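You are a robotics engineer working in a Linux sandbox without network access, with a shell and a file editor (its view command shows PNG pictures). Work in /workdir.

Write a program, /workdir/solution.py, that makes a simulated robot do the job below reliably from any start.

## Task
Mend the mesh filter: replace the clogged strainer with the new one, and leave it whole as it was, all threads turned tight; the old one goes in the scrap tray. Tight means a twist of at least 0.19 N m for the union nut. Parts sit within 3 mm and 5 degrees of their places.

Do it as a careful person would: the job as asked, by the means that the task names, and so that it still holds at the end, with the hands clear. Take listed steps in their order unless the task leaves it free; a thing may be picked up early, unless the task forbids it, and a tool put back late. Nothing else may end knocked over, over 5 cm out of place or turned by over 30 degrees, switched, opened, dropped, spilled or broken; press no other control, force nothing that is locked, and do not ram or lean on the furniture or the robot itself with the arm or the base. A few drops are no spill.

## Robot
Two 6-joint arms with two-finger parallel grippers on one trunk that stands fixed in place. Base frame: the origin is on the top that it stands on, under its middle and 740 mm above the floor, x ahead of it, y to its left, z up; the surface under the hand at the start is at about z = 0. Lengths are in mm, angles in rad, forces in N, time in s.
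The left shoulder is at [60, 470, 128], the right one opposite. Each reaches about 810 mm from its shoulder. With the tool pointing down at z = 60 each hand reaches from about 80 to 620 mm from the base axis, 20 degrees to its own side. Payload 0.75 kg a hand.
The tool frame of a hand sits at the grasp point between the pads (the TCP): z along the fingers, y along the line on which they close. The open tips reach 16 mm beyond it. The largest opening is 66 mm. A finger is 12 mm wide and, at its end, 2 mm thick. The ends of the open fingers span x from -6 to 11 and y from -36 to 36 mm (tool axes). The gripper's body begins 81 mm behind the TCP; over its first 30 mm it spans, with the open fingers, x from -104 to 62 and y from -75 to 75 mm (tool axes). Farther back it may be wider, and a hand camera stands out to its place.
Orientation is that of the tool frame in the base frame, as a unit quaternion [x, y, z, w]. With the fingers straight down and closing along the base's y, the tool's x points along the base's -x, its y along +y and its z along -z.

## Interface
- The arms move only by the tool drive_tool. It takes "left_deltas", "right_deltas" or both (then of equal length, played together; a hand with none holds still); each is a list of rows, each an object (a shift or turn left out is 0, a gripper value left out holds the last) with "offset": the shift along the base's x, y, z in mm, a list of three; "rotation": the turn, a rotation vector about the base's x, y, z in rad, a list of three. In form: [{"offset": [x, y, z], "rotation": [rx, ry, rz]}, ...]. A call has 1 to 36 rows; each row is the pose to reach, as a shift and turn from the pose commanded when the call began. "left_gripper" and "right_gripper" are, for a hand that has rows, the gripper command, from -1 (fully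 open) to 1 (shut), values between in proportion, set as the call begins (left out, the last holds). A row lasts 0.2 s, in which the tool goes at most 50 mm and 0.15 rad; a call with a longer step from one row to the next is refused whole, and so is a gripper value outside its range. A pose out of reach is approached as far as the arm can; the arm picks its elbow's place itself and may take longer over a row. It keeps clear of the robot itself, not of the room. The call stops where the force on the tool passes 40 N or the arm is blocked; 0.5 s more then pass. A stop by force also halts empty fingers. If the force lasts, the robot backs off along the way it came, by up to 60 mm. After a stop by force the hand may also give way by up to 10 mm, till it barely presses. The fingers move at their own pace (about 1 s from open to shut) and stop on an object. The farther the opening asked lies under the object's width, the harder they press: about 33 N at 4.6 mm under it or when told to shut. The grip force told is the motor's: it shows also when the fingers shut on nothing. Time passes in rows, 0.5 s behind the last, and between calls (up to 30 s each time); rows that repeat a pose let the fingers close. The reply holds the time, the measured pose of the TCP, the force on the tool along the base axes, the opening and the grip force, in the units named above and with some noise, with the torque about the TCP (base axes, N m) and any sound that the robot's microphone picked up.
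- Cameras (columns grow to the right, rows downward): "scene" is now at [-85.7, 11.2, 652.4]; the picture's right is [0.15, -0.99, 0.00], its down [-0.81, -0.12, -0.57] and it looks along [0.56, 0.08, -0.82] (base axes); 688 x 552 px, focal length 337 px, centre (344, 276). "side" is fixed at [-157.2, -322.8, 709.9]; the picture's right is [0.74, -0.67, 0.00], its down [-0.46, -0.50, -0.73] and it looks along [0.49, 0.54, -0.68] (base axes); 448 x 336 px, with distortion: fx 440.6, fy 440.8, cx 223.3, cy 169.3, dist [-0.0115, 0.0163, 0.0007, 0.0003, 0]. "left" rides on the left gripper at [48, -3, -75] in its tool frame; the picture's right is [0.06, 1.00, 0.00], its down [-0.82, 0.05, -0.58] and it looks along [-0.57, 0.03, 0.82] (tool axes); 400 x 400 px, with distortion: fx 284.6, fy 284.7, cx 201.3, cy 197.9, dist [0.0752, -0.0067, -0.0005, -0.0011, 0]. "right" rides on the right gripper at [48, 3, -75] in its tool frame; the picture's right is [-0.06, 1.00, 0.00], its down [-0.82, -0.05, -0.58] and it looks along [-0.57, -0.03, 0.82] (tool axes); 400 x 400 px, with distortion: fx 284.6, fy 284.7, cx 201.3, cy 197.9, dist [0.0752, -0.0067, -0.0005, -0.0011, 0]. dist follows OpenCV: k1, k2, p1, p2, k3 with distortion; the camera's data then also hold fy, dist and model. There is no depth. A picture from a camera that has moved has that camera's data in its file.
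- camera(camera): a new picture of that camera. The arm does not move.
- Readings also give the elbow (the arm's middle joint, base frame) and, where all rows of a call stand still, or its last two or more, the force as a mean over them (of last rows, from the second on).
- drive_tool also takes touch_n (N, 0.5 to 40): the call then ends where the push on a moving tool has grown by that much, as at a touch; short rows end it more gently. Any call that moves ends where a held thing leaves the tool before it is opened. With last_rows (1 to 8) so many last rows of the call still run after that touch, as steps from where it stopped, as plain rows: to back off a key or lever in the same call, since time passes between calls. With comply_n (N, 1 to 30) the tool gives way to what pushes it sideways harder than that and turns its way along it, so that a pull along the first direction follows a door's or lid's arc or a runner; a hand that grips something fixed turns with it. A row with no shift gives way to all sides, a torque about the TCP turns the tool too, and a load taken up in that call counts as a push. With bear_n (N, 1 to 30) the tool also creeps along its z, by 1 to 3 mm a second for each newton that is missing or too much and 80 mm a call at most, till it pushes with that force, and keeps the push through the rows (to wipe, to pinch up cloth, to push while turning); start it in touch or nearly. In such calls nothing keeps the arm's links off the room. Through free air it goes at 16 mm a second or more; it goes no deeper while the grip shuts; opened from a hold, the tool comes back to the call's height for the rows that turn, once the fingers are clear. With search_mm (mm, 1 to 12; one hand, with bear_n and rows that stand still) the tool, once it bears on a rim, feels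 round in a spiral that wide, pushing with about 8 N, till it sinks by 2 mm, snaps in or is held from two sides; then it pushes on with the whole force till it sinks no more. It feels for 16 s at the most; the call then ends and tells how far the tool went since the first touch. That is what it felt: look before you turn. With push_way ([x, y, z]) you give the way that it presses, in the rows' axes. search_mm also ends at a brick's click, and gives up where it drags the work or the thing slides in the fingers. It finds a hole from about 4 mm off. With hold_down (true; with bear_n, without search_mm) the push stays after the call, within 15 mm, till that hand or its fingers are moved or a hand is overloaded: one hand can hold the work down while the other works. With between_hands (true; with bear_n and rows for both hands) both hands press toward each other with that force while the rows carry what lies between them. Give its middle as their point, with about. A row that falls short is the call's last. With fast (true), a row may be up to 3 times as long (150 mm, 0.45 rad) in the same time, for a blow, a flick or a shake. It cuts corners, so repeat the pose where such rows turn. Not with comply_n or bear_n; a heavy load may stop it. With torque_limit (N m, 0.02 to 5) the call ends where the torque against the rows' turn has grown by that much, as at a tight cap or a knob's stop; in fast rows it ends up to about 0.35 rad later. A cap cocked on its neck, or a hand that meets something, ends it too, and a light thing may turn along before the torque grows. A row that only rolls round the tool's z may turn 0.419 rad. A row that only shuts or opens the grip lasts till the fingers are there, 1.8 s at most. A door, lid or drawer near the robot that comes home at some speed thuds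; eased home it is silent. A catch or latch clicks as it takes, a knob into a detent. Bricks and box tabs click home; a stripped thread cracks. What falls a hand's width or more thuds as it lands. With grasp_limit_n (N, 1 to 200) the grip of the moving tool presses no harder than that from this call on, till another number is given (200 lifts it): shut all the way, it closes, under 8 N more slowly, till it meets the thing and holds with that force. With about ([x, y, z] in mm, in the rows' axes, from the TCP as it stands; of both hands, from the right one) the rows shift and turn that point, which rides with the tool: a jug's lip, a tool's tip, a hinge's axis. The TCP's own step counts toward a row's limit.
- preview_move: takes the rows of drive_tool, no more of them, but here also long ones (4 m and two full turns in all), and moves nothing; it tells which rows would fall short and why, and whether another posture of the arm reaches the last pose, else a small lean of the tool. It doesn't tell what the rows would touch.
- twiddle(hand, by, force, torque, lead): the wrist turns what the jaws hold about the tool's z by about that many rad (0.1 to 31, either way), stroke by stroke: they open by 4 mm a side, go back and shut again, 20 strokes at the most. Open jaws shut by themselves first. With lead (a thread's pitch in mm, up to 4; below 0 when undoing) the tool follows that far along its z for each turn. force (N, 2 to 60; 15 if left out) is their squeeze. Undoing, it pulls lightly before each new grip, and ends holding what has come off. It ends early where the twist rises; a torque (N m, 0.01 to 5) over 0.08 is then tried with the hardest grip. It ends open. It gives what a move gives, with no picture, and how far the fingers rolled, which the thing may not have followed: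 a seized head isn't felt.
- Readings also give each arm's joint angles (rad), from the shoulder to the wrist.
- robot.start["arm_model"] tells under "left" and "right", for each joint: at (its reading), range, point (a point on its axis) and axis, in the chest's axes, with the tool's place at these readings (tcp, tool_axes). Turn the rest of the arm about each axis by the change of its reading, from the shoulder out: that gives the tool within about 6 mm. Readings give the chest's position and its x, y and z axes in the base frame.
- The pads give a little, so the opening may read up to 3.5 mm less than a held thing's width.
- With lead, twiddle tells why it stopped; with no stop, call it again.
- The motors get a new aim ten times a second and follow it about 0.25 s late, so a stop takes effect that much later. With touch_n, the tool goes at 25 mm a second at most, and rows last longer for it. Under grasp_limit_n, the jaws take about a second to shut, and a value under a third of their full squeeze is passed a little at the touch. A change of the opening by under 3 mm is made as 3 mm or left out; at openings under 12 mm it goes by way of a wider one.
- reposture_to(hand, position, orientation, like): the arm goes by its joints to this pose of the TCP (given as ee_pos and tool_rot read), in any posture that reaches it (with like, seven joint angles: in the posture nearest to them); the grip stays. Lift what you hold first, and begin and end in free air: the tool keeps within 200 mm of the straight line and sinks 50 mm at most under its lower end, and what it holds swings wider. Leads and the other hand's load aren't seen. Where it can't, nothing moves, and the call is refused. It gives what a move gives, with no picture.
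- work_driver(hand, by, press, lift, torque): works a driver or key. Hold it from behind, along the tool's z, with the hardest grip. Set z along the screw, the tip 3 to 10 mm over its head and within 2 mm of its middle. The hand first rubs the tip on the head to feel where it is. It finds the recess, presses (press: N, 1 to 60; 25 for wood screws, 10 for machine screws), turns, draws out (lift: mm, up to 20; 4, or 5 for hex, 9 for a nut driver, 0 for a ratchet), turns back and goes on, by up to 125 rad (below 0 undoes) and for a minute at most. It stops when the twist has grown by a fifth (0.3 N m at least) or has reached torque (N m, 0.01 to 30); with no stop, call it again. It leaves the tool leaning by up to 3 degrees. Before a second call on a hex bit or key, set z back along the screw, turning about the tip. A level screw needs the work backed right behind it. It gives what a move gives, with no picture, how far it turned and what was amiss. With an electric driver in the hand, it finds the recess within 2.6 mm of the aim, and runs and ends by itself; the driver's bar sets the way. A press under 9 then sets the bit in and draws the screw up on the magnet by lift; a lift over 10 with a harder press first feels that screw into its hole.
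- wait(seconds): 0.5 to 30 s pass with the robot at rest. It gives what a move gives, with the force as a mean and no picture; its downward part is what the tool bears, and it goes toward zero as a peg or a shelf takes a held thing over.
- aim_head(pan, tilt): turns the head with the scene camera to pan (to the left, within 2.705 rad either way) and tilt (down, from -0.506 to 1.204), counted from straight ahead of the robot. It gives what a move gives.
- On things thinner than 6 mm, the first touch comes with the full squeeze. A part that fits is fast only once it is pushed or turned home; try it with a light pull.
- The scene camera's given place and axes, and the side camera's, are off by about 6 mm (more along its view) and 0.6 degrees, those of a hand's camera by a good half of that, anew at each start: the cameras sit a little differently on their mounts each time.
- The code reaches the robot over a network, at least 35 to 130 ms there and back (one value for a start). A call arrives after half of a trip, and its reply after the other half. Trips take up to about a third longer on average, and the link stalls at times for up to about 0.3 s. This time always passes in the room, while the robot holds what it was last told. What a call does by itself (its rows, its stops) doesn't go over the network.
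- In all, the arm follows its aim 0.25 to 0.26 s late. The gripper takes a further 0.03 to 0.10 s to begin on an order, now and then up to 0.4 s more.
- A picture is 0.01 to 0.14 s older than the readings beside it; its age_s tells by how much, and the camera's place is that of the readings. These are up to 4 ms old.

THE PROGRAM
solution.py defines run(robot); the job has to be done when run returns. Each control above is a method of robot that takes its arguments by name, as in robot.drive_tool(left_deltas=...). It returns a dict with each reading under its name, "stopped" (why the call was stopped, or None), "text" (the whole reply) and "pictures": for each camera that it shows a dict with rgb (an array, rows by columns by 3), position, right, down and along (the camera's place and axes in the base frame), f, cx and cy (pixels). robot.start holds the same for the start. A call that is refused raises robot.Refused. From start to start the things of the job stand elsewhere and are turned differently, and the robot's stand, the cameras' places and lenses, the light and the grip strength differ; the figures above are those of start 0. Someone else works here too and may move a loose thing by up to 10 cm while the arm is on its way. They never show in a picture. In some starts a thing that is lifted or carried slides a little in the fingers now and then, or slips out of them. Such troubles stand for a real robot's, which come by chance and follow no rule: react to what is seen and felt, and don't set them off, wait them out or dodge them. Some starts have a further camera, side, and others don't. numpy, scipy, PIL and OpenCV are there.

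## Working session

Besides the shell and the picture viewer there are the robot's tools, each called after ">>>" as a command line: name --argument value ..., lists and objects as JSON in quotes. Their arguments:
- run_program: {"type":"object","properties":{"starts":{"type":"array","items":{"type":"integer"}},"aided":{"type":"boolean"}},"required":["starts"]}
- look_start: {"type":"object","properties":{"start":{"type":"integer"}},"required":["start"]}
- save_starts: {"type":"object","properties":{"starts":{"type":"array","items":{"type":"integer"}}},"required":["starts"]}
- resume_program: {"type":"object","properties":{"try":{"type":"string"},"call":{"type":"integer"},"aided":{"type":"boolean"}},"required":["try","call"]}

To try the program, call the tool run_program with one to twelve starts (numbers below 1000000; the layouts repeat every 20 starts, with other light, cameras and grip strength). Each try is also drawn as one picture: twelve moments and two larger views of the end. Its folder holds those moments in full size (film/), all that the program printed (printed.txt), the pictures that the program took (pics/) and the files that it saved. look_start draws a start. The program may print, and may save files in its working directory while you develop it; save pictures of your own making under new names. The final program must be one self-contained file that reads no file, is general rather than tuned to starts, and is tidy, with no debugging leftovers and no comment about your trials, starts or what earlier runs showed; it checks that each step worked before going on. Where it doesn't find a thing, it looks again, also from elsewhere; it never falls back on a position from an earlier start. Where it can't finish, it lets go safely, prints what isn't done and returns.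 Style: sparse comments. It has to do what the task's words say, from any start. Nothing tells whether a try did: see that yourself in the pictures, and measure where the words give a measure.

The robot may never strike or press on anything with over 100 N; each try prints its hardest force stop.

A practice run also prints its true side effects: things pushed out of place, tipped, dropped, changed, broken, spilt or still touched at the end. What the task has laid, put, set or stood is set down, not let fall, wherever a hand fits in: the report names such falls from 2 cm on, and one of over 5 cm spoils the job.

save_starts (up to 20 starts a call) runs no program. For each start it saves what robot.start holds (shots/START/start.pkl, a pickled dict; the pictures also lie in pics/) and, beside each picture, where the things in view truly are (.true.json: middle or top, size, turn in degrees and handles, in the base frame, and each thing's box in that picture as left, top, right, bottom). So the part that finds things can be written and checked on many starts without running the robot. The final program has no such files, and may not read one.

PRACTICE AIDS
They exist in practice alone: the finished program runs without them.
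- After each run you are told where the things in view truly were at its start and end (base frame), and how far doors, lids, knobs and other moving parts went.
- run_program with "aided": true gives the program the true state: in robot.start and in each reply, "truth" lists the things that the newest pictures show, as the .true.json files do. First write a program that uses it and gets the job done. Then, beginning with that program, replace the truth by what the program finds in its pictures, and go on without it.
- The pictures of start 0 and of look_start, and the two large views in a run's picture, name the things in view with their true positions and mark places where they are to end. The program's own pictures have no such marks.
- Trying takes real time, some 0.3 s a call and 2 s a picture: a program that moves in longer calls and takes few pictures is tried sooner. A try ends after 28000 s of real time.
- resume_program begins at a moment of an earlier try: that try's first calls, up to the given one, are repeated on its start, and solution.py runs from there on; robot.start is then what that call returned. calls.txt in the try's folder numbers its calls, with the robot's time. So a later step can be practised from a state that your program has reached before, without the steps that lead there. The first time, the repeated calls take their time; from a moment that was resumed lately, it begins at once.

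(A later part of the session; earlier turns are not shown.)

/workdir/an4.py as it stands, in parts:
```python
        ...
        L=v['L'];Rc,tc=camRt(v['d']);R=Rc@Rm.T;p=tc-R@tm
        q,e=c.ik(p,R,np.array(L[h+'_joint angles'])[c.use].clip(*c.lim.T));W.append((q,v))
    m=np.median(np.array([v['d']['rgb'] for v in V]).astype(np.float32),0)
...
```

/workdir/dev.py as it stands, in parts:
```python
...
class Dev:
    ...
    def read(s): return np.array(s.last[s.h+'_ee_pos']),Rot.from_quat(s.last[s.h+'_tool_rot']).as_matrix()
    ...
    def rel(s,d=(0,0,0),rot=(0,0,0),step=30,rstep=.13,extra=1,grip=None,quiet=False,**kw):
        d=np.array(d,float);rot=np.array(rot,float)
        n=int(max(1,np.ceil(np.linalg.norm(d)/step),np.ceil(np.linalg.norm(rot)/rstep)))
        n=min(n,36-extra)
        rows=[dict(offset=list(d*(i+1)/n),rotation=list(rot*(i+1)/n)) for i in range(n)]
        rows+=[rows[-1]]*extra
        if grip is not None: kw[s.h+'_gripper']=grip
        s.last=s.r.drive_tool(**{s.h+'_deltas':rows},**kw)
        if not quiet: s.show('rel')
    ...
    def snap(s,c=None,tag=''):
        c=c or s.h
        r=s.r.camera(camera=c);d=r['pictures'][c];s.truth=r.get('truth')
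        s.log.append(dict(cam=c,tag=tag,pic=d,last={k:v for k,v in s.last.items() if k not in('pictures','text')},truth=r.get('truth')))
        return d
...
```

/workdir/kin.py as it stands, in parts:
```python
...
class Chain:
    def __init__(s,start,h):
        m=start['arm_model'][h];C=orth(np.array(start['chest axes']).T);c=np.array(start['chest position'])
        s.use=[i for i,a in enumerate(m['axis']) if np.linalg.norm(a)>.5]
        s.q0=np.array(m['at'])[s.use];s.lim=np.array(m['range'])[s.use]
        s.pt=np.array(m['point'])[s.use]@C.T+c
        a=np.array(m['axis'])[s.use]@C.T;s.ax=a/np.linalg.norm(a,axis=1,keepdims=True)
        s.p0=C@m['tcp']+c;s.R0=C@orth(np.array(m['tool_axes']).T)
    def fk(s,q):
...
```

View /workdir/v/a.png

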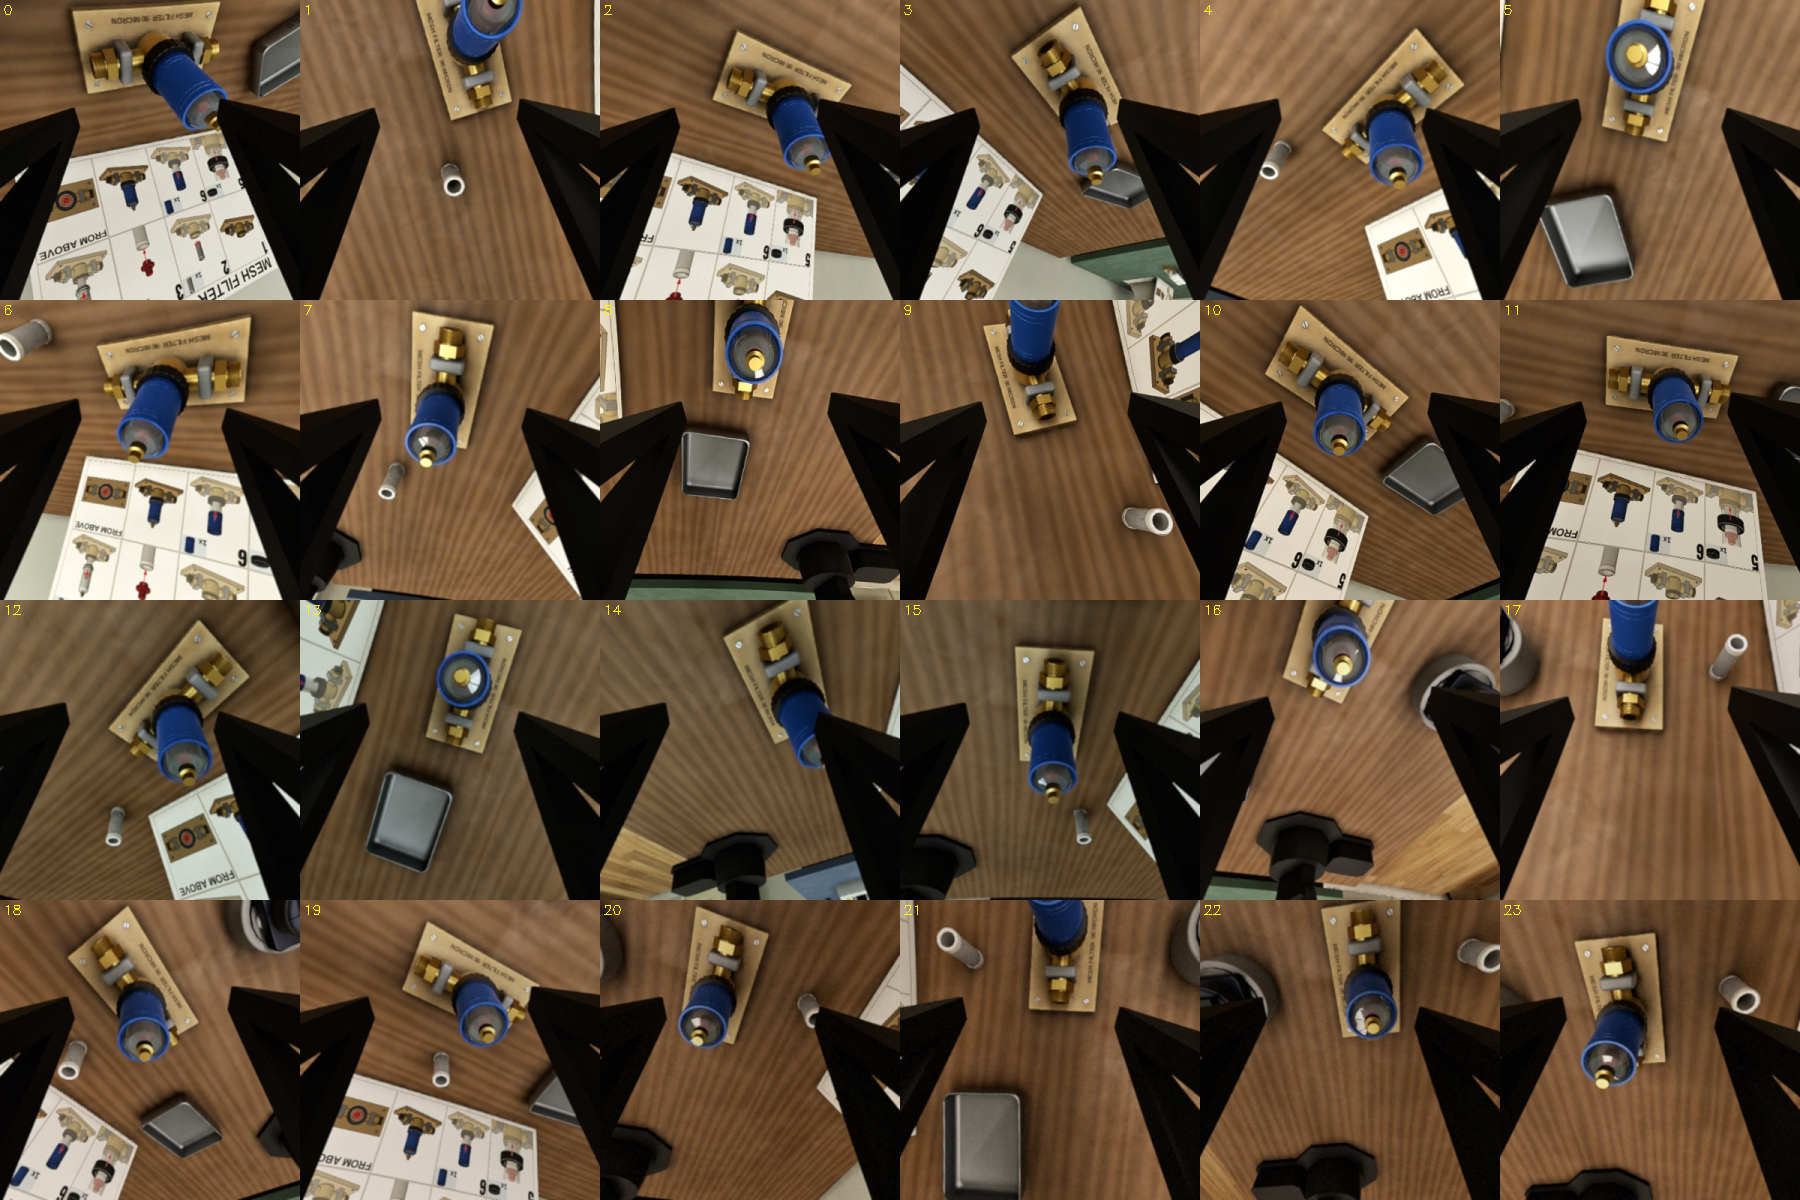

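```bash
cd /workdir; cat > core.py <<'E'
import cv2
import numpy as np
from scipy.ndimage import map_coordinates
from scipy.spatial.transform import Rotation

UP = np.array([0., 0., 1.])
EYE = np.eye(3)


class Trouble(Exception):
    pass


def rot(v):
    return Rotation.from_rotvec(v).as_matrix()


def rotvec(R):
    return Rotation.from_matrix(R).as_rotvec()


def frame(*columns):
    u, _, v = np.linalg.svd(np.array(columns, float).T)
    return u @ v


def norm(v):
    return np.linalg.norm(v, axis=-1)


def unit(v):
    return v / (norm(v)[..., None] + 1e-12)


def at(p, z):
    return np.array([p[0], p[1], z], float)


def spread(*sigmas):
    return np.diag(np.square(np.hstack(sigmas).astype(float)))


# Outlines are arrays of rows (point, tangent, outward direction) in the thing's own frame.

def segment(a, b, out, step=3.):
    a, b = np.array(a, float), np.array(b, float)
    n = max(2, int(norm(b - a) / step))
    points = a + (np.arange(n)[:, None] + .5) / n * (b - a)
    return np.stack(np.broadcast_arrays(points, unit(b - a), np.array(out, float)), 1)


def circle(centre, radius, n=36):
    a = np.arange(n) * 2 * np.pi / n
    out = np.stack([np.cos(a), np.sin(a), 0 * a], 1)
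    return np.stack([np.array(centre) + radius * out, np.cross(UP, out), out], 1)


def rectangle(a, b, z, step=3.):
    c = np.array([(-a, -b, z), (a, -b, z), (a, b, z), (-a, b, z)])
    outs = [(0, -1, 0), (1, 0, 0), (0, 1, 0), (-1, 0, 0)]
    return np.vstack([segment(c[i], c[(i + 1) % 4], outs[i], step) for i in range(4)])


def crosses(eye, points, cylinders, far=1.):
    """Which sight lines meet one of the upright cylinders (foot, top, radius) before `far` times the point."""
    d = points - eye
    d[:, 2] += 1e-9
    hit = np.zeros(len(points), bool)
    for foot, top, radius in cylinders:
        s = np.clip((np.array([[foot], [top]]) - eye[2]) / d[:, 2], 0, far)
        nearest = np.clip(-d[:, :2] @ eye[:2] / norm(d[:, :2]) ** 2, s.min(0), s.max(0))
        hit |= (s[0] != s[1]) & (norm(eye[:2] + nearest[:, None] * d[:, :2]) < radius)
    return hit


def silhouette(cylinders, covers=()):
    def outline(eye):
        parts = []
        for foot, top, radius in cylinders:
            parts += [circle((0, 0, z), radius) for z in (foot, top)]
            if norm(eye[:2]) > radius + 1:
                half = np.arccos(radius / norm(eye[:2]))
                for a in np.arctan2(eye[1], eye[0]) + np.array([-half, half]):
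                    out = np.array([np.cos(a), np.sin(a), 0])
                    parts.append(segment(radius * out + foot * UP, radius * out + top * UP, out))
        rows = np.vstack(parts)
        beside = rows[:, 0] + .3 * rows[:, 2]
        return rows[~crosses(eye, beside, cylinders, 9.) & ~crosses(eye, beside, covers)]
    return outline


def plate_outline(eye):
    screws = [circle((x, y, 10.5), 3.6, 8) for x in (-33, 33) for y in (-73, 73)]
    rows = np.vstack([rectangle(45, 85, 10)] + screws)
    hidden = crosses(eye, rows[:, 0], [(10, 74, 31), (60, 160, 25)])
    for y in range(-66, 67, 11):
        hidden |= crosses(eye - (0, y, 0), rows[:, 0] - (0, y, 0), [(11, 50, 21)])
    return rows[~hidden]


def finger_corners(width, side):
    """Outer edge, the two corners of the tip, inner edge: the finger as its camera sees it, in tool axes."""
    near = np.array([9.13, side * (width / 2 + .25), 15.5])
    far = np.array([-1.5, side * (width / 2 + .37), 15.78])
    return np.array([near + (3.7, side * 21.9, -30), near, far, far + (-5.1, 0, -30)])


def finger_outline(width):
    parts = []
    for side in (-1, 1):
        c = finger_corners(width, side)
        parts += [segment(c[0], c[1], (1, 0, 0), 2), segment(c[1], c[2], UP, 1)[1:-1], segment(c[2], c[3], (-1, 0, 0), 2)]
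    return lambda eye: np.vstack(parts)


def sample(image, uv):
    return map_coordinates(image, [uv[..., 1], uv[..., 0]], order=1, mode='nearest')


class View:
    """A picture with its camera; colours are taken relative to the table's."""

    def __init__(self, picture):
        self.R = frame(picture['right'], picture['down'], picture['along'])
        self.t = np.array(picture['position'], float)
        self.focal = np.array([picture['f'], picture.get('fy', picture['f'])], float)
        self.centre = np.array([picture['cx'], picture['cy']], float)
        self.dist = np.array(picture.get('dist', np.zeros(5)), float)
        rgb = cv2.GaussianBlur(picture['rgb'].astype(np.float32), (0, 0), .7)
        some = rgb[::4, ::4].reshape(-1, 3) + 1
        wood = (some[:, 0] > 45) & (some[:, 0] > 1.25 * some[:, 2]) & (some[:, 0] < 1.8 * some[:, 1])
        self.rgb = rgb / np.median(some[wood] if wood.sum() > 200 else some, 0)
        r, g, b = self.rgb.transpose(2, 0, 1)
        self.light = (g + b) / 2
        self.pale = b - r
        self.red = r - g
        self.blue = b - 3 * r
        self.masked = np.pad(np.zeros(np.subtract(g.shape, 8), np.uint8), 4, constant_values=1)

    def pixels(self, points):
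        """Pixels of points given in the camera's axes."""
        xy = points[..., :2] / np.maximum(points[..., 2:], 1)
        x, y = np.moveaxis(np.clip(xy, -3, 3), -1, 0)
        k1, k2, p1, p2, k3 = self.dist
        r2 = np.minimum(x * x + y * y, 2)
        gain = 1 + r2 * (k1 + r2 * (k2 + r2 * k3))
        xy = np.stack([x * gain + 2 * p1 * x * y + p2 * (r2 + 2 * x * x),
                       y * gain + 2 * p2 * x * y + p1 * (r2 + 2 * y * y)], -1)
        return xy * self.focal + self.centre

    def project(self, points):
        return self.pixels((points - self.t) @ self.R)

    def on_level(self, uv, z):
        """Where the sight lines of pixels meet the height z."""
        xy = (np.asarray(uv, float).reshape(-1, 1, 2) - self.centre) / self.focal
        xy = cv2.undistortPoints(xy, EYE, self.dist).reshape(np.shape(uv))
        d = np.concatenate([xy, np.ones_like(xy[..., :1])], -1) @ self.R.T
        return self.t + d * (z - self.t[2]) / np.minimum(d[..., 2:], -1e-3)

    def seen(self, uv):
        return sample(self.masked, uv) == 0

    def relative(self, p, R=EYE):
        return self.R.T @ (p - self.t), self.R.T @ R

    def trace(self, rows, pose):
        p, R = pose
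        points = rows[:, 0] @ R.T + p
        uv, along, out = (self.pixels(points + d @ R.T) for d in (0 * UP, .1 * rows[:, 1], .1 * rows[:, 2]))
        normal = unit(along - uv)[:, ::-1] * (1, -1)
        return uv, normal * np.sign(((out - uv) * normal).sum(1))[:, None]

    def rough_match(self, image, uv, normal, reach, turns, scales, step):
        """The shift, turn and scale in the picture that lay an outline best on falling edges."""
        soft = cv2.GaussianBlur(image, (0, 0), 1.3)
        gx, gy = (np.pad(cv2.Sobel(soft, -1, *k) / 8 * (self.masked == 0), 1) for k in ((1, 0), (0, 1)))
        shifts = np.arange(-reach, reach + 1, 2)
        middle = uv.mean(0)
        best, found = -np.inf, uv
        for turn in turns:
            for scale in scales:
                moved = middle + scale * (uv - middle) @ rot(turn * UP)[:2, :2]
                u, v = np.rint(moved + 1).astype(int).T[:, :, None, None]
                u, v = np.clip(u + shifts, 0, gx.shape[1] - 1), np.clip(v + shifts[:, None], 0, gx.shape[0] - 1)
                fall = -(gx[v, u] * normal[:, :1, None] + gy[v, u] * normal[:, 1:, None])
                score = np.clip(fall, -.15 * step, .6 * step).sum(0)
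                i, j = np.unravel_index(score.argmax(), score.shape)
                if score[i, j] > best:
                    best, found = score[i, j], moved + (shifts[j], shifts[i])
        return found

    def edges(self, image, uv, normal, reach, step):
        """The offset along each normal of the steepest fall, and whether there is one."""
        s = np.arange(-reach - 1, reach + 1.01, .25)
        profile = sample(image, uv[:, None] + s[:, None] * normal[:, None])
        fall, s = profile[:, :-8] - profile[:, 8:], s[4:-4]
        k = fall.argmax(1)
        weight = np.clip(fall - .6 * fall.max(1, keepdims=True), 0, None) * (abs(s - s[k, None]) < 1.6)
        offset = weight @ s / (weight.sum(1) + 1e-9)
        return offset, (fall.max(1) > step / 2) & (k > 0) & (k < len(s) - 1)

    def fit(self, image, outline, place, start, cov, step, reach=0, turns=(0,), scales=(1,)):
        """Refine the parameters of `place` (a pose in camera axes) till the outline lies on edges of the image.

        Returns them, their covariance, the number of points on an edge and their share of those in view."""
        x = start = np.array(start, float)
        prior = np.linalg.inv(cov)
        deltas = np.diag(np.sqrt(np.diag(cov)) * 1e-3)

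        def visible():
            p, R = place(x)
            rows = outline(-p @ R)
            return (rows, *self.trace(rows, (p, R)))

        def solve(x, rows, goal, normal, scale):
            def misfit(x):
                p, R = place(x)
                return ((self.pixels(rows[:, 0] @ R.T + p) - goal) * normal).sum(1)
            r = misfit(x)
            J = np.stack([(misfit(x + d) - r) / d.sum() for d in deltas], 1)
            for _ in range(4):
                weight = 4 / (1 + (r / scale) ** 2)
                info = J.T @ (J * weight[:, None]) + prior
                change = -np.linalg.solve(info, J.T @ (weight * r) + prior @ (x - start))
                x, r = x + change, r + J @ change
            return x, info, r

        rows, uv, normal = visible()
        if reach and len(rows) > 8:
            goal = self.rough_match(image, uv, normal, reach, turns, scales, step)
            for _ in range(2):
                x = solve(x, rows, goal, normal, 50)[0]
        for reach in (5, 4, 3, 2, 2):
            rows, uv, normal = visible()
            offset, good = self.edges(image, uv, normal, reach, step)
            seen = self.seen(uv)
            good &= seen
            if good.sum() < 8:
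                return start, cov, 0, 0.
            goal = uv + offset[:, None] * normal
            x, info, r = solve(x, rows[good], goal[good], normal[good], reach / 4)
        hits = int((abs(r) < .9).sum())
        return x, np.linalg.inv(info), hits, hits / seen.sum()


class Arm:
    """One arm. A pose is a point of the tool at a place, with the fingers leaned outward (tilt) and rolled."""

    PLAY = np.array([.002, .012, .0055, .0035, .005, .0035])
    TCP = np.zeros(3)

    def __init__(self, rig, name):
        self.rig, self.name = rig, name
        model = rig.state['arm_model'][name]
        chest, axes = np.array(rig.state['chest position']), frame(*rig.state['chest axes'])
        self.used = np.flatnonzero(norm(np.array(model['axis'], float)) > .5)
        self.zero = np.array(model['at'])[self.used]
        self.limits = np.array(model['range'])[self.used].T
        self.pivots = np.array(model['point'])[self.used] @ axes.T + chest
        self.axes = unit(np.array(model['axis'])[self.used] @ axes.T)
        self.end = axes @ model['tcp'] + chest, axes @ frame(*model['tool_axes'])
        self.shoulder = self.pivots[1]
        self.roll_sign = np.sign(self.axes[5] @ self.end[1][:, 2])
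        view = View(rig.state['pictures'][name])
        p, R = self.chain(self.joints())
        self.mount = (view.t - p) @ R, R.T @ view.R
        # errors of the joint readings, the camera's mount (turn, shift) and the arm's foot (shift, lean)
        self.error = np.zeros(17)
        self.cov = spread([.03, .01, .015, .05, .03, .07], [.006] * 3, [5] * 3, [12, 12, 2], [.003] * 2)
        self.command = self.joints()
        self.sag = np.zeros(6)

    def reading(self, key):
        return np.array(self.rig.state[f'{self.name}_{key}'], float)

    def chain(self, q, jacobian=False):
        p, R, pivots, axes = np.zeros(3), EYE, [], []
        for pivot, axis, turn in zip(self.pivots, self.axes, rot(self.axes * (q - self.zero)[:, None])):
            pivots.append(R @ pivot + p)
            axes.append(R @ axis)
            p, R = p + R @ (pivot - turn @ pivot), R @ turn
        p, R = R @ self.end[0] + p, R @ self.end[1]
        return (p, R, np.hstack([np.cross(axes, p - pivots), axes]).T) if jacobian else (p, R)

    def inverse(self, p, R, q):
        weight = np.array([1, 1, 1, 200, 200, 200.])
        for _ in range(40):
            p1, R1, J = self.chain(q, True)
            miss = np.hstack([p - p1, rotvec(R @ R1.T)]) * weight
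            if norm(miss) < .02:
                break
            J = J * weight[:, None]
            change = np.linalg.solve(J.T @ J + 9 * np.eye(6), J.T @ miss)
            q = q + change / max(1, abs(change).max() / .3)
        return q, norm(miss)

    def joints(self):
        q = self.reading('joint angles')[self.used]
        p, _, J = self.chain(q, True)
        return q + J[:3].T @ np.linalg.solve(J[:3] @ J[:3].T + 5e3 * EYE, self.reading('ee_pos') - p)

    def true_pose(self, q, error):
        p, R = self.chain(q + error[:6])
        lean = rot([*error[15:17], 0])
        return lean @ (p - self.shoulder) + self.shoulder + error[12:15], lean @ R

    def pose(self, point=TCP):
        p, R = self.true_pose(self.joints(), self.error)
        return p + R @ point, R

    def heading(self, p):
        return np.arctan2(*(p - self.shoulder - self.error[12:15])[1::-1])

    def attitude(self, p, tilt=0., roll=0.):
        return rot(self.heading(p) * UP) @ rot([0, -tilt, 0]) @ np.diag([-1., 1, -1]) @ rot(roll * UP)

    def angles(self):
        p, R = self.pose()
        z = rot(-self.heading(p) * UP) @ R[:, 2]
        tilt, roll = np.arctan2(z[0], -z[2]), self.roll_sign * self.joints()[5]
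        return tilt, roll + rotvec(self.attitude(p, tilt, roll).T @ R)[2]

    def solve(self, p, tilt=0., roll=0., point=TCP, seed=None):
        """Joint readings for a pose, or None where it is out of easy reach."""
        R = self.attitude(p, tilt, roll)
        if seed is None:
            seed = np.array([self.heading(p) * self.axes[0, 2], .2, 1.3, 0, 1.6 - 1.4 * tilt, self.roll_sign * roll])
        lean = rot([*self.error[15:17], 0])
        tcp = (p - R @ point - self.shoulder - self.error[12:15]) @ lean + self.shoulder
        q, miss = self.inverse(tcp, lean.T @ R, seed + self.error[:6])
        q = q - self.error[:6]
        inside = (q > self.limits[0] + .03).all() and (q < self.limits[1] - .03).all()
        return q if miss < 1 and inside and q[2] > .25 else None

    def drive(self, commands=(), **options):
        """Play joint commands as rows; with none the hand holds still."""
        p0, R0 = self.chain(self.command)
        commands = list(commands) or [self.command]
        rows = []
        for q in commands:
            p, R = self.chain(q)
            rows.append({'offset': (p - p0).tolist(), 'rotation': rotvec(R @ R0.T).tolist()})
        state = self.rig.call('drive_tool', **{f'{self.name}_deltas': rows}, **options)
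        self.command = commands[-1]
        if state['stopped'] or 'bear_n' in options or 'out of reach' in state['text']:
            self.command = self.joints() + self.sag
        return state['stopped']

    def path(self, p, tilt, roll, point, step):
        p0, angles = self.pose(point)[0], self.angles()
        begin, end = np.hstack([p0, angles]), np.hstack([p, tilt, roll])
        turn = abs(tilt - angles[0]) + abs(roll - angles[1]) + norm((p - p0)[:2]) / 300
        n = int(max(norm(p - p0) / step, turn / .11)) + 1
        path = [self.joints()]
        for share in np.arange(1, n + 1) / n:
            pose = begin + share * (end - begin)
            path.append(self.solve(pose[:3], *pose[3:], point, path[-1]))
            if path[-1] is None:
                raise Trouble(f'the {self.name} arm cannot reach {np.round(p)}')
        return path

    def move(self, p, tilt=0., roll=0., point=TCP, step=25., free=True, **options):
        """A straight move. Each joint is led by its friction's play, and its sag is learnt from what remains."""
        path = self.path(p, tilt, roll, point, step)
        commands, last, command = [], path[0], self.command
        way = np.zeros(6)
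        for q in path[1:]:
            moves = abs(q - last) > .0008
            way = np.where(moves, np.sign(q - last), way)
            command = np.where(moves, q + self.sag + way * self.PLAY, command)
            last = np.where(moves, q, last)
            commands.append(command)
        for i in range(0, len(commands), 26):
            stopped = self.drive(commands[i:i + 26], **options)
            if stopped:
                return stopped
        if free:
            self.sag = np.clip(self.sag + .6 * abs(way) * (path[-1] - self.joints()), -.03, .03)

    def go(self, p, tilt=0., roll=0., point=TCP, step=25., within=3., tries=4):
        """Move through free air and correct till the point is there."""
        for _ in range(tries):
            stopped = self.move(p, tilt, roll, point, step)
            if stopped:
                raise Trouble(f'the {self.name} arm was stopped: {stopped}')
            here, R = self.pose(point)
            miss = (here - p) * (1, 1, .6)
            if norm(miss) < within and 100 * norm(rotvec(R @ self.attitude(p, tilt, roll).T)[:2]) < within:
                break

    def open(self, width=66.):
        self.drive(**{f'{self.name}_gripper': 1 - width / 33})

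    def shut(self, force):
        self.drive(**{f'{self.name}_gripper': 1.}, grasp_limit_n=force)
        return self.width()

    def width(self):
        return float(self.reading('width'))

    def camera_pose(self, q, error):
        p, R = self.true_pose(q, error)
        return p + R @ (self.mount[0] + error[9:12]), R @ rot(error[6:9]) @ self.mount[1]

    def in_camera(self, error):
        """The tool's pose in the camera's axes."""
        R = (rot(error[6:9]) @ self.mount[1]).T
        return -R @ (self.mount[0] + error[9:12]), R

    def look(self, plate=None, fingers=False):
        """A picture from the hand. The fingers and the filter's plate in it correct the arm's model."""
        view = View(self.rig.picture(self.name))
        R = view.R @ self.mount[1].T
        q = self.inverse(view.t - R @ self.mount[0], R, self.joints())[0]
        if fingers:
            dark = -np.minimum(view.rgb.mean(2), 1.2)
            x, cov, hits, share = view.fit(dark, finger_outline(self.width()), self.in_camera, self.error, self.cov,
                                           .3, 30, scales=np.arange(.88, 1.17, .02))
            view.fingers = hits, share
            if share > .6:
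                self.error, self.cov = x, cov
        p, R = self.in_camera(self.error)
        for side in (-1, 1):
            c = view.pixels(finger_corners(self.width(), side) @ R.T + p)
            c[[0, 3]] += 12 * (c[[0, 3]] - c[[1, 2]])
            cv2.fillPoly(view.masked, [np.rint(c).astype(np.int32)], 1)
        view.masked = cv2.dilate(view.masked, np.ones((7, 7), np.uint8))
        view.t, view.R = self.camera_pose(q, self.error)
        view.calibrated = plate is not None and self.calibrate(view, q, plate)
        return view

    def calibrate(self, view, q, plate):
        def camera(x):
            t, R = self.camera_pose(q, x[:17])
            return t + x[17:20], rot(x[20:]) @ R

        def place(x):
            t, R = camera(x)
            return (plate[0] - t) @ R, R.T @ plate[1]

        cov = spread(np.zeros(17), [.3] * 3, [.001] * 3)
        cov[:17, :17] = self.cov
        x, cov, hits, share = view.fit(view.light, plate_outline, place, np.pad(self.error, (0, 6)), cov, .16,
                                       *((60, np.arange(-.18, .19, .03), (.95, 1, 1.05)) if self.cov[0, 0] > 8e-4 else (16,)))
        view.plate = hits, share
        if hits < 45 or share < .6:
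            return False
        self.error, self.cov = x[:17], cov[:17, :17] + spread([.0004] * 6, np.zeros(6), [.15] * 3, [0, 0])
        view.t, view.R = camera(x)
        return True


class Rig:
    def __init__(self, robot):
        self.robot, self.state = robot, robot.start
        self.left, self.right = Arm(self, 'left'), Arm(self, 'right')

    def call(self, name, **arguments):
        self.state = getattr(self.robot, name)(**arguments)
        return self.state

    def picture(self, camera):
        return self.robot.camera(camera=camera)['pictures'][camera]
E
cat > t_cal.py <<'E'
import pickle,time,numpy as np
from core import *
np.set_printoptions(precision=2,suppress=True,linewidth=220)
class Fake:
    def camera(s,camera): return {'pictures':{camera:s.pic}}
for r in ('011_start2','011_start10','011_start12'):
    D=pickle.load(open(f'runs/{r}/log.pkl','rb'))
    for h in('right','left'):
        f=Fake();f.start=D['start'];rig=Rig(f);a=getattr(rig,h);print(r,h)
        plate=(D['F']+[7,-9,0],rot([0,0,.015]));k=0
        for e in D['log']:
            if e['h']!=h or 'pic' not in e: continue
            rig.state=e['L'];f.pic=e['pic'];p0,R0=a.pose();t0=time.time()
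            v=a.look(plate,fingers=k<2);k+=1;p1,R1=a.pose()
            print(getattr(v,'fingers',''),v.plate[0],round(v.plate[1],2),v.calibrated,p1-p0,np.degrees(rotvec(R1@R0.T)),round(time.time()-t0,2))
        print(np.degrees(a.error[:9]),a.error[9:15],np.degrees(a.error[15:]))
E
python3 t_cal.py
```

```text
011_start2 right
(68, np.float64(0.9066666666666666)) 76 0.96 True [ 8.03 -4.44 -2.57] [ 0.18 -0.29 -4.51] 0.28
(67, np.float64(0.8933333333333333)) 83 0.92 True [-0.54 -2.36  0.72] [ 0.48 -0.18  0.37] 0.07
 71 1.0 True [-0.35 -0.07 -0.13] [-0.18  0.1  -0.05] 0.04
 96 0.95 True [ 0.59 -0.22 -0.36] [-0.02  0.05 -0.07] 0.04
 83 1.0 True [ 0.04  0.02 -0.17] [ 0.03  0.01 -0.  ] 0.04
 126 0.94 True [ 0.02  0.15 -0.14] [-0.02 -0.04 -0.01] 0.04
 103 0.95 True [ 0.03 -0.32  0.07] [0.02 0.03 0.01] 0.04
 124 0.93 True [-0.09  0.08  0.29] [0.07 0.   0.03] 0.04
 91 0.92 True [-0.12  0.09  0.04] [ 0.02 -0.03  0.01] 0.04
 107 0.92 True [ 0.15  0.08 -0.08] [ 0.   -0.   -0.01] 0.04
 103 0.96 True [-0.11 -0.13  0.1 ] [-0.03  0.01  0.02] 0.04
 133 0.96 True [-0.   0.  -0.1] [0.   0.   0.01] 0.04
 132 0.95 True [ 0.02 -0.05 -0.05] [ 0.    0.01 -0.01] 0.04
 126 0.97 True [ 0.44  0.1  -0.4 ] [-0.08 -0.09  0.11] 0.04
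 111 0.97 True [ 0.06 -0.06 -0.27] [-0.03  0.02  0.01] 0.04
 122 0.94 True [0.02 0.18 0.03] [ 0.04  0.01 -0.03] 0.04
 127 0.95 True [-0.05  0.1   0.16] [ 0.01 -0.02  0.03] 0.04
 128 0.95 True [-0.12  0.03  0.22] [ 0.03  0.01 -0.01] 0.04
 105 0.94 True [ 0.   -0.16 -0.01] [-0.03  0.01  0.  ] 0.04
 132 0.92 True [ 0.08  0.08 -0.16] [-0.01  0.02 -0.02] 0.04
 134 0.96 True [ 0.09 -0.02  0.1 ] [-0.   -0.02  0.  ] 0.04
 112 0.97 True [ 0.03 -0.06 -0.05] [-0.02  0.    0.01] 0.04
[ 0.8   0.33  0.09 -0.47 -1.    5.22 -0.47 -0.34 -0.07] [  1.87  -0.58  -0.79  10.13 -11.65  -0.22] [-0.02 -0.13]
011_start2 left
(73, np.float64(0.9864864864864865)) 108 0.95 True [ 6.27 -4.4  -0.62] [-1.12  2.64 -0.4 ] 0.23
(71, np.float64(0.9594594594594594)) 108 0.96 True [ 0.08 -0.86 -0.11] [-0.06  0.17 -0.01] 0.06
 134 0.95 True [ 0.07 -0.25  0.32] [ 0.08  0.11 -0.01] 0.04
 100 0.96 True [-0.32 -0.24  0.  ] [-0.06  0.15 -0.08] 0.04
 114 0.95 True [-0.14  0.13  0.2 ] [-0.06 -0.03  0.  ] 0.04
 96 0.94 True [ 0.23 -0.01 -0.28] [0.08 0.01 0.  ] 0.04
 109 0.96 True [-0.12  0.01  0.2 ] [-0.03 -0.01  0.01] 0.04
 106 0.95 True [ 0.3  -0.24 -0.09] [-0.03  0.08 -0.04] 0.04
 92 0.92 True [ 0.14 -0.08 -0.12] [ 0.04  0.01 -0.  ] 0.04
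 139 0.95 True [-0.11 -0.04  0.23] [0. 0. 0.] 0.04
 123 0.95 True [ 0.33  0.06 -0.1 ] [-0.02  0.03  0.02] 0.04
 91 0.97 True [-0.12 -0.   -0.12] [ 0.01  0.02 -0.02] 0.04
 123 0.96 True [-0.03 -0.03  0.28] [-0.   -0.01  0.01] 0.04
 110 0.96 True [ 0.03 -0.04 -0.26] [0.01 0.02 0.  ] 0.04
 123 0.97 True [0.26 0.05 0.06] [-0.    0.02  0.01] 0.04
 120 0.95 True [-0.08 -0.01  0.13] [-0.03  0.01 -0.02] 0.04
 121 0.96 True [ 0.02  0.08 -0.06] [-0.01  0.01 -0.01] 0.04
 61 1.0 True [-0.   -0.06  0.22] [ 0.   -0.    0.03] 0.04
 73 0.97 True [-0.06  0.06  0.03] [0.01 0.01 0.02] 0.04
 148 0.93 True [ 0.14 -0.08  0.39] [-0.05 -0.02 -0.  ] 0.04
 151 0.94 True [-0.04 -0.01  0.05] [-0.02 -0.02 -0.  ] 0.04
 74 0.92 True [-0.4  -0.09 -0.11] [-0.01  0.03 -0.05] 0.04
[-1.77 -0.12  0.1   3.46  0.64 -2.07  0.15 -0.36 -0.09] [ 0.3  -0.8  -0.83  4.23 -9.37 -1.02] [-0.1   0.07]
011_start10 right
(67, np.float64(0.9054054054054054)) 78 0.96 True [ 5.71 -4.02 -1.01] [ 2.05  0.53 -3.69] 0.26
(69, np.float64(0.9324324324324325)) 67 1.0 True [-2.12 -0.67 -0.08] [-0.16 -0.09 -0.07] 0.06
 73 0.9 True [-0.22  0.68 -0.2 ] [-0.31 -0.22  0.01] 0.04
 136 0.93 True [ 0.96 -0.48 -0.48] [0.13 0.11 0.03] 0.04
 105 0.88 True [-0.25 -0.32 -0.22] [ 0.05 -0.07 -0.02] 0.04
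 116 0.96 True [-0.01  0.03 -0.25] [ 0.01  0.02 -0.  ] 0.04
 121 0.96 True [ 0.05  0.01 -0.11] [-0.    0.01 -0.02] 0.04
 124 0.95 True [ 0.3  -0.08 -0.21] [-0.    0.03  0.02] 0.04
 79 1.0 True [-0.1   0.19  0.39] [-0.02  0.03 -0.01] 0.04
 123 0.97 True [-0.01 -0.12  0.02] [0.   0.01 0.01] 0.04
 121 0.98 True [-0.04 -0.08 -0.06] [-0.02  0.    0.01] 0.04
 128 0.95 True [ 0.04 -0.12  0.2 ] [ 0.02 -0.03  0.01] 0.04
 133 0.93 True [ 0.04  0.11 -0.2 ] [0.01 0.03 0.01] 0.04
 78 1.0 True [-0.07  0.02 -0.04] [ 0.01 -0.01 -0.01] 0.04
 89 0.97 True [-0.03  0.11  0.06] [ 0.   -0.01 -0.  ] 0.04
 92 0.98 True [ 0.14 -0.13 -0.22] [-0.03  0.02  0.  ] 0.04
 74 1.0 True [-0.16  0.11  0.23] [0.02 0.01 0.01] 0.04
 46 1.0 True [-0.01 -0.01  0.04] [ 0.01 -0.   -0.01] 0.04
 118 0.91 True [ 0.12 -0.13  0.09] [-0.02 -0.06  0.04] 0.04
 135 0.98 True [ 0.13 -0.02 -0.1 ] [0. 0. 0.] 0.04
 89 0.95 True [-0.05  0.01 -0.01] [-0.01  0.   -0.01] 0.04
 96 0.97 True [-0.03  0.07  0.07] [ 0.01 -0.01 -0.01] 0.04
[ 0.29  0.05 -0.36  1.43 -1.03  4.07  0.1  -0.18  0.05] [ -1.59  -3.74  -0.2    8.42 -12.76  -2.42] [-0.06 -0.03]
011_start10 left
(60, np.float64(0.8333333333333334)) 78 0.96 True [ 9.92 -8.5  -3.25] [ 0.43 -0.15  0.75] 0.23
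(69, np.float64(0.9583333333333334)) 115 0.95 True [-0.58  0.4  -0.6 ] [-0.16 -0.05  0.1 ] 0.06
 114 0.9 True [-1.87 -0.12 -1.19] [ 0.43 -0.01  0.03] 0.04
 140 0.94 True [0.27 0.23 0.39] [-0.   -0.09  0.06] 0.04
 106 0.94 True [ 0.23 -0.52  0.16] [ 0.06 -0.01 -0.03] 0.04
 126 0.93 True [-0.25 -0.05  0.01] [0.08 0.03 0.03] 0.04
 78 0.98 True [ 0.19 -0.1  -0.01] [-0.01  0.03  0.01] 0.04
 109 0.97 True [ 0.71  0.02 -0.47] [0.04 0.11 0.02] 0.04
 113 0.94 True [ 0.01 -0.01 -0.07] [ 0.01 -0.02  0.01] 0.04
 150 0.95 True [-0.2  -0.16  0.21] [ 0.02 -0.    0.01] 0.04
 100 0.93 True [-0.17 -0.27  0.21] [-0.01 -0.04 -0.03] 0.04
 114 0.93 True [ 0.34  0.02 -0.4 ] [ 0.02  0.07 -0.  ] 0.04
 96 1.0 True [-0.16 -0.13  0.25] [0.   0.03 0.03] 0.04
 85 0.89 True [ 0.03 -0.03  0.04] [-0. -0.  0.] 0.04
 107 0.96 True [ 0.17  0.12 -0.3 ] [0.01 0.02 0.07] 0.04
 119 0.96 True [0.07 0.17 0.21] [-0.03  0.02 -0.02] 0.04
 119 0.98 True [-0.15  0.18  0.12] [0.   0.02 0.  ] 0.04
 77 0.95 True [ 0.02 -0.06  0.19] [-0.01 -0.02 -0.02] 0.04
 117 0.94 True [-0.12 -0.03 -0.23] [ 0.   -0.   -0.03] 0.04
 101 0.96 True [ 0.08  0.05 -0.09] [ 0.02 -0.02 -0.04] 0.04
 77 0.97 True [-0.05 -0.05 -0.  ] [-0.01  0.01  0.01] 0.04
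 112 0.93 True [0.03 0.13 0.05] [ 0.01 -0.    0.02] 0.04
[-0.84  0.12  0.3  -0.72  0.3   0.07 -0.04 -0.01  0.24] [  0.42   3.79   2.48   0.86 -15.23  -0.09] [-0.06  0.17]
011_start12 right
(64, np.float64(0.927536231884058)) 53 1.0 True [-3.06  2.39  0.75] [ 0.87  0.91 -3.29] 0.23
(44, np.float64(0.6376811594202898)) 60 0.98 True [  6.5  -13.91  -0.84] [-0.18  1.62  0.38] 0.06
 103 0.93 True [ 3.39 -0.89 -1.85] [-0.08  0.83 -0.19] 0.04
 146 0.93 True [0.8  0.49 0.3 ] [0.16 0.23 0.3 ] 0.04
 138 0.94 True [ 0.09  0.08 -0.26] [-0.03  0.01 -0.03] 0.04
 128 0.95 True [-0.06 -0.01 -0.17] [-0.01  0.01 -0.  ] 0.04
 134 0.94 True [-0.01  0.05 -0.16] [-0.01 -0.    0.  ] 0.04
 136 0.94 True [-0.16 -0.06  0.41] [0.04 0.02 0.05] 0.04
 81 0.98 True [-0.12 -0.14  0.12] [ 0.02 -0.01  0.01] 0.04
 111 0.97 True [ 0.11 -0.06 -0.29] [-0.03  0.03 -0.  ] 0.04
 118 0.96 True [ 0.28 -0.07 -0.11] [-0.02  0.03 -0.01] 0.04
 116 0.93 True [0.24 0.11 0.41] [ 0.01  0.06 -0.01] 0.04
 140 0.93 True [-0.1   0.18 -0.04] [-0.   -0.    0.02] 0.04
 80 1.0 True [-0.09  0.06  0.03] [ 0.01 -0.   -0.01] 0.04
 96 0.97 True [ 0.1  -0.08  0.05] [-0.01  0.   -0.01] 0.04
 88 0.96 True [-0.1  -0.11 -0.14] [-0.03  0.02  0.03] 0.04
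 74 0.97 True [-0.04 -0.11  0.13] [ 0.01  0.   -0.01] 0.04
 60 1.0 True [0.14 0.03 0.19] [ 0.03 -0.01 -0.01] 0.04
 140 0.92 True [ 0.01  0.11 -0.1 ] [-0.02  0.02 -0.01] 0.04
 134 0.96 True [ 0.   -0.03  0.27] [ 0.02 -0.04  0.03] 0.04
 89 0.97 True [ 0.   -0.11 -0.13] [-0.02 -0.   -0.02] 0.04
 106 0.96 True [-0.02  0.06 -0.01] [0.   0.   0.01] 0.04
[-0.17 -0.09  0.17  3.51  0.22  3.32  0.05 -0.28  0.15] [ -6.29  -1.43   5.66  16.41 -13.25  -1.05] [0. 0.]
011_start12 left
(71, np.float64(0.9861111111111112)) 79 0.95 True [13.53  1.8  -2.24] [ 1.59 -0.4   0.03] 0.25
(66, np.float64(0.9166666666666666)) 142 0.95 True [ 0.32 -1.89  1.19] [0.68 0.33 0.19] 0.07
 83 0.97 True [0.04 0.09 0.11] [0.09 0.02 0.01] 0.04
 111 0.96 True [ 0.31 -0.27 -0.8 ] [-0.01  0.18 -0.09] 0.04
 97 0.98 True [ 0.01 -0.1  -0.03] [ 0.03  0.04 -0.02] 0.04
 114 0.95 True [-0.1   0.1   0.21] [-0.01 -0.08  0.05] 0.04
 85 1.0 True [-0.02  0.06  0.23] [ 0.   -0.09  0.11] 0.04
 99 0.93 True [-0.47 -0.24 -0.18] [-0.   -0.05 -0.03] 0.04
 53 0.96 True [ 0.37  0.07 -0.07] [-0.   -0.04  0.07] 0.04
 132 0.95 True [-0.02  0.12 -0.13] [ 0.02  0.02 -0.03] 0.04
 135 0.96 True [ 0.23  0.17 -0.23] [-0.07  0.11 -0.01] 0.04
 95 0.95 True [-0.14  0.04  0.15] [ 0.   -0.01 -0.02] 0.04
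 84 1.0 True [0.06 0.05 0.15] [-0.   -0.01  0.03] 0.04
 133 0.94 True [-0.    0.04  0.07] [-0.    0.02 -0.02] 0.04
 114 0.93 True [ 0.15  0.09 -0.05] [-0.03  0.02  0.  ] 0.04
 96 0.95 True [ 0.11  0.15 -0.17] [ 0.03 -0.03 -0.01] 0.04
 133 0.95 True [-0.3  -0.1  -0.27] [ 0.04  0.01 -0.02] 0.04
 140 0.94 True [-0.02 -0.01  0.09] [-0.02  0.    0.  ] 0.04
 89 0.94 True [ 0.45 -0.03  0.21] [-0.02  0.    0.02] 0.04
 104 0.94 True [-0.28 -0.33 -0.12] [ 0.01  0.02 -0.08] 0.04
 69 0.95 True [-0.03  0.1  -0.12] [ 0.02 -0.01 -0.  ] 0.04
 68 0.93 True [0.01 0.07 0.1 ] [-0.01 -0.   -0.01] 0.04
[-0.37 -0.2  -0.12 -1.13  2.66 -0.13 -0.24 -0.07 -0.27] [ -2.47   2.58   3.16   8.76 -10.92  -2.59] [-0.15  0.45]
```

```bash
cd /workdir; python3 - <<'E'
s=open('core.py').read()
s=s.replace("""    def angles(self):
        p, R = self.pose()
""","""    def angles(self, point=TCP):
        p, R = self.pose(point)
""").replace("self.pose(point)[0], self.angles()","self.pose(point)[0], self.angles(point)")
open('core.py','w').write(s)
E
cat > dv.py <<'E'
import numpy as np,pickle,json,sys
from core import *
np.set_printoptions(precision=2,suppress=True,linewidth=200)
LAY=json.load(open('/workdir/layouts.json'))
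class Spy:
    """wraps robot: counts calls, keeps truth"""
    def __init__(s,robot): s.r=robot;s.start=robot.start;s.Refused=robot.Refused;s.n=0;s.truth=robot.start.get('truth');s.pics=[]
    def __getattr__(s,k):
        f=getattr(s.r,k)
        def g(**kw):
            o=f(**kw);s.n+=1
            if 'truth' in o: s.truth=o['truth']
            t=[l for l in o['text'].split('\n') if not l.startswith(('left_','right_','time','chest','head','force stops so')) and 'joints allow' not in l]
            if k!='camera' and t: print('   #',s.n,k,*t)
            return o
        return g
def show(a,tag='',point=np.zeros(3)):
    p,R=a.pose(point);s=a.rig.state
    print(f'{a.rig.robot.n} {tag} {a.name[0]} p',p,'z',R[:2,2]*57.3,'roll %.2f'%a.joints()[5],'F',a.reading('force'),'T',a.reading('wrist_torque'),'w',a.width(),a.reading('finger_force'),'t',s['time'])
def tr(rig,*names,cam=None):
    if cam: rig.picture(cam)
    for t in rig.robot.truth or []:
        if any(n in t['name'] for n in names): print('      ',t['name'],t.get('centre'),'yaw',t.get('yaw'),'tilt',t.get('tilt'),t.get('foot_top_z'))
def truth(rig,name): return [t for t in rig.robot.truth if name in t['name']][0]
def keep(rig,tag,**more):
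    pickle.dump(dict(start={k:v for k,v in rig.robot.start.items()},arms={a.name:(a.error,a.cov,a.command,a.sag) for a in(rig.left,rig.right)},n=rig.robot.n,more=more),open(f'state_{tag}.pkl','wb'))
    print('KEEP',tag,rig.robot.n)
def resume(robot,f):
    d=pickle.load(open(f,'rb'));r=Spy(robot);r.start=d['start'];r.n=d['n'];rig=Rig(r)
    for a in(rig.left,rig.right): a.error,a.cov,a.command,a.sag=d['arms'][a.name]
    rig.call('wait',seconds=.5)
    return rig,d['more']
def standby(a):
    s=1 if a.name=='left' else -1
    p=a.pose()[0];t,r=a.angles()
    a.go(np.array([330,s*400,300.]),0,0,within=30)
def calib(a,plate):
    F=at(plate[0],20);pt=np.array([-20,0,215.])
    for i,(t,r) in enumerate([(.35,0),(.7,0),(.35,2.4),(.35,-1.5),(.35,0)]):
        a.go(F,t,r,pt,step=35,within=30);p0=a.pose()[0];v=a.look(plate,fingers=i<3);print('cal',getattr(v,'fingers',''),v.plate,a.pose()[0]-p0)
E
cat > solution.py <<'E'
import sys; sys.path.insert(0,'/workdir')
from dv import *
def run(robot):
    rig=Rig(Spy(robot));L,R=rig.left,rig.right
    F=at(truth(rig,'union nut')['centre'],0);plate=(F,EYE)
    standby(L);standby(R);calib(L,plate);standby(L);calib(R,plate)
    keep(rig,'cal',F=F)
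    a=R;rng=np.random.default_rng(0)
    for k in range(6):
        p=at(F,185)+rng.normal(size=3)*[8,8,4]
        a.go(p+[0,0,15],within=5)
        for i in range(4):
            a.move(p,step=8);h,Q=a.pose();print('  err',h-p,Q[:2,2]*57.3,a.sag*1000)
    a.go(at(F,180),0,1,within=1);a.look(plate)
    a.go(at(F,110),0,1,step=12,within=1);show(a);v=a.look(plate);print(v.plate)
    a.go(at(F,88),0,1,step=6,within=1);show(a)
    for z in (84,81,78,75,72):
        a.move(at(F,z),0,1,step=2,free=False);show(a,z)
    for k in range(11):
        a.shut(20);show(a,'shut')
        a.move(at(F,a.pose()[0][2]+.3),0,-1,free=False);show(a,'turned')
        a.open();a.move(at(F,80),0,1,free=False);a.move(at(F,77 if k<3 else 79),0,1,step=2,free=False);show(a,'back')
        if k%3==1: tr(rig,'nut','bowl',cam='side')
    keep(rig,'loose',F=F)
    a.go(at(F,185),0,0,step=15);a.look(plate);tr(rig,'nut','bowl','sleeve')
E
```

```text
(no output)
```

>>> run_program --starts '[10]' --aided true

```text
start 10: the program ran to its end; ended at 237 s after 133 calls; force stops 0; side effects: none; picture: runs/012_start10/film.png
truly, at the start (base frame, mm): new strainer middle [405.0, -282.0, 31.0], turned 105.0 degrees; swirl plug middle [330.0, -50.0, 117.0], turned -90.0 degrees; filter bowl middle [330.0, -50.0, 103.0], turned -90.0 degrees; light guard sleeve middle [330.0, -50.0, 99.0], turned -90.0 degrees; union nut middle [330.0, -50.0, 57.0], turned -90.0 degrees; sieve scrap top [367.0, 175.0, 4.0], turned -93.0 degrees; scrap tray middle [367.0, 175.0, 15.0], turned -93.0 degrees; filter leaflet middle [584.0, -58.0, 133.0], turned -100.0 degrees
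truly, at the end (base frame, mm): new strainer middle [405.0, -282.0, 31.0], turned 105.0 degrees; swirl plug middle [330.0, -50.0, 117.0], turned -90.0 degrees; filter bowl middle [330.0, -50.0, 103.0], turned -88.0 degrees; light guard sleeve middle [330.0, -50.0, 105.0], turned 49.0 degrees; union nut middle [330.0, -50.0, 63.0], turned 43.0 degrees; clogged strainer middle [330.0, -50.0, 81.0], turned -90.0 degrees; sieve scrap top [367.0, 175.0, 4.0], turned -93.0 degrees; filter leaflet middle [584.0, -58.0, 133.0], turned -100.0 degrees; scrap tray middle [367.0, 175.0, 15.0], turned -93.0 degrees
 7.2 0.2] T [-0.02 -0.15 -0.03] w 56.3 18.2 t 166.8
103 back r p [329.81 -50.44  79.63] z [ 0.33 -0.4 ] roll 0.93 F [-1.2 -1.6 -2.2] T [-0.2   0.12 -0.01] w 65.9 0.0 t 173.3
104 shut r p [330.84 -49.65  81.74] z [ 0.44 -0.2 ] roll 0.93 F [-1.  -1.8  0.5] T [0.1  0.04 0.  ] w 56.0 18.1 t 174.7
105 turned r p [330.27 -49.05  82.4 ] z [0.01 0.28] roll -1.08 F [4.1 8.5 0.1] T [ 0.15 -0.33 -0.03] w 56.0 18.7 t 179.1
108 back r p [329.71 -49.85  77.12] z [ 0.06 -0.52] roll 0.93 F [ 7.1 11.1 -0.5] T [-0.08  0.16 -0.01] w 65.9 0.0 t 185.3
109 shut r p [329.91 -49.75  77.13] z [ 0.22 -0.37] roll 0.93 F [6.3 8.6 0. ] T [-0.1   0.22 -0.05] w 56.6 18.4 t 186.6
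110 turned r p [330.76 -50.15  77.78] z [0.18 0.04] roll -1.06 F [3.6 7.6 0.8] T [-0.14 -0.04 -0.01] w 56.6 18.3 t 191.0
113 back r p [329.82 -49.55  78.34] z [ 0.25 -0.32] roll 0.93 F [1.9 0.9 3.7] T [-0.16  0.18  0.  ] w 65.9 0.1 t 197.4
       filter bowl [330.0, -51.0, 103.0] yaw -88.0 tilt 0 [50.0, 156.0]
       union nut [330.0, -50.0, 62.0] yaw 61.0 tilt 0 [53.0, 71.0]
115 shut r p [330.11 -49.85  77.62] z [ 0.21 -0.4 ] roll 0.93 F [-3.2 -6.5  4.2] T [ 0.17 -0.22 -0.03] w 57.0 19.0 t 198.7
116 turned r p [330.57 -50.04  78.19] z [-0.01  0.12] roll -1.07 F [ 6.5 12.2  0.3] T [-0.1  -0.05 -0.07] w 57.0 17.8 t 203.1
119 back r p [329.62 -49.93  78.02] z [ 0.09 -0.47] roll 0.94 F [0.8 2.6 3.5] T [-0.26  0.07  0.  ] w 65.9 0.0 t 209.4
120 shut r p [330.01 -49.75  77.63] z [ 0.21 -0.39] roll 0.94 F [0.7 0.7 5.4] T [-0.2  0.   0. ] w 57.3 18.4 t 210.6
121 turned r p [331.08 -50.34  78.29] z [-0.05  0.17] roll -1.07 F [6.2 9.1 0.9] T [-0.18  0.07 -0.04] w 57.0 17.9 t 215.0
124 back r p [329.91 -50.04  77.62] z [ 0.13 -0.52] roll 0.94 F [-0.7 -1.3  2.2] T [-0.01 -0.03  0.  ] w 65.9 0.0 t 221.5
125 shut r p [329.9  -49.96  77.23] z [ 0.15 -0.49] roll 0.93 F [2.  2.9 7.4] T [-0.24  0.26 -0.03] w 57.3 18.7 t 222.7
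126 turned r p [330.36 -50.35  77.48] z [0.06 0.05] roll -1.07 F [ 4.6  7.1 -1.4] T [-0.19  0.02  0.02] w 57.3 18.9 t 227.1
129 back r p [329.72 -50.03  78.02] z [ 0.09 -0.48] roll 0.93 F [0.3 1.1 3.8] T [-0.26  0.05  0.02] w 65.9 0.1 t 233.4
       filter bowl [330.0, -50.0, 103.0] yaw -88.0 tilt 0 [50.0, 156.0]
       union nut [330.0, -50.0, 63.0] yaw 43.0 tilt 0 [54.0, 72.0]
KEEP loose 130
       filter bowl [330.0, -50.0, 103.0] yaw -88.0 tilt 0 [50.0, 156.0]
       light guard sleeve [330.0, -50.0, 105.0] yaw 49.0 tilt 0 [72.0, 138.0]
       union nut [330.0, -50.0, 63.0] yaw 43.0 tilt 0 [54.0, 72.0]
```

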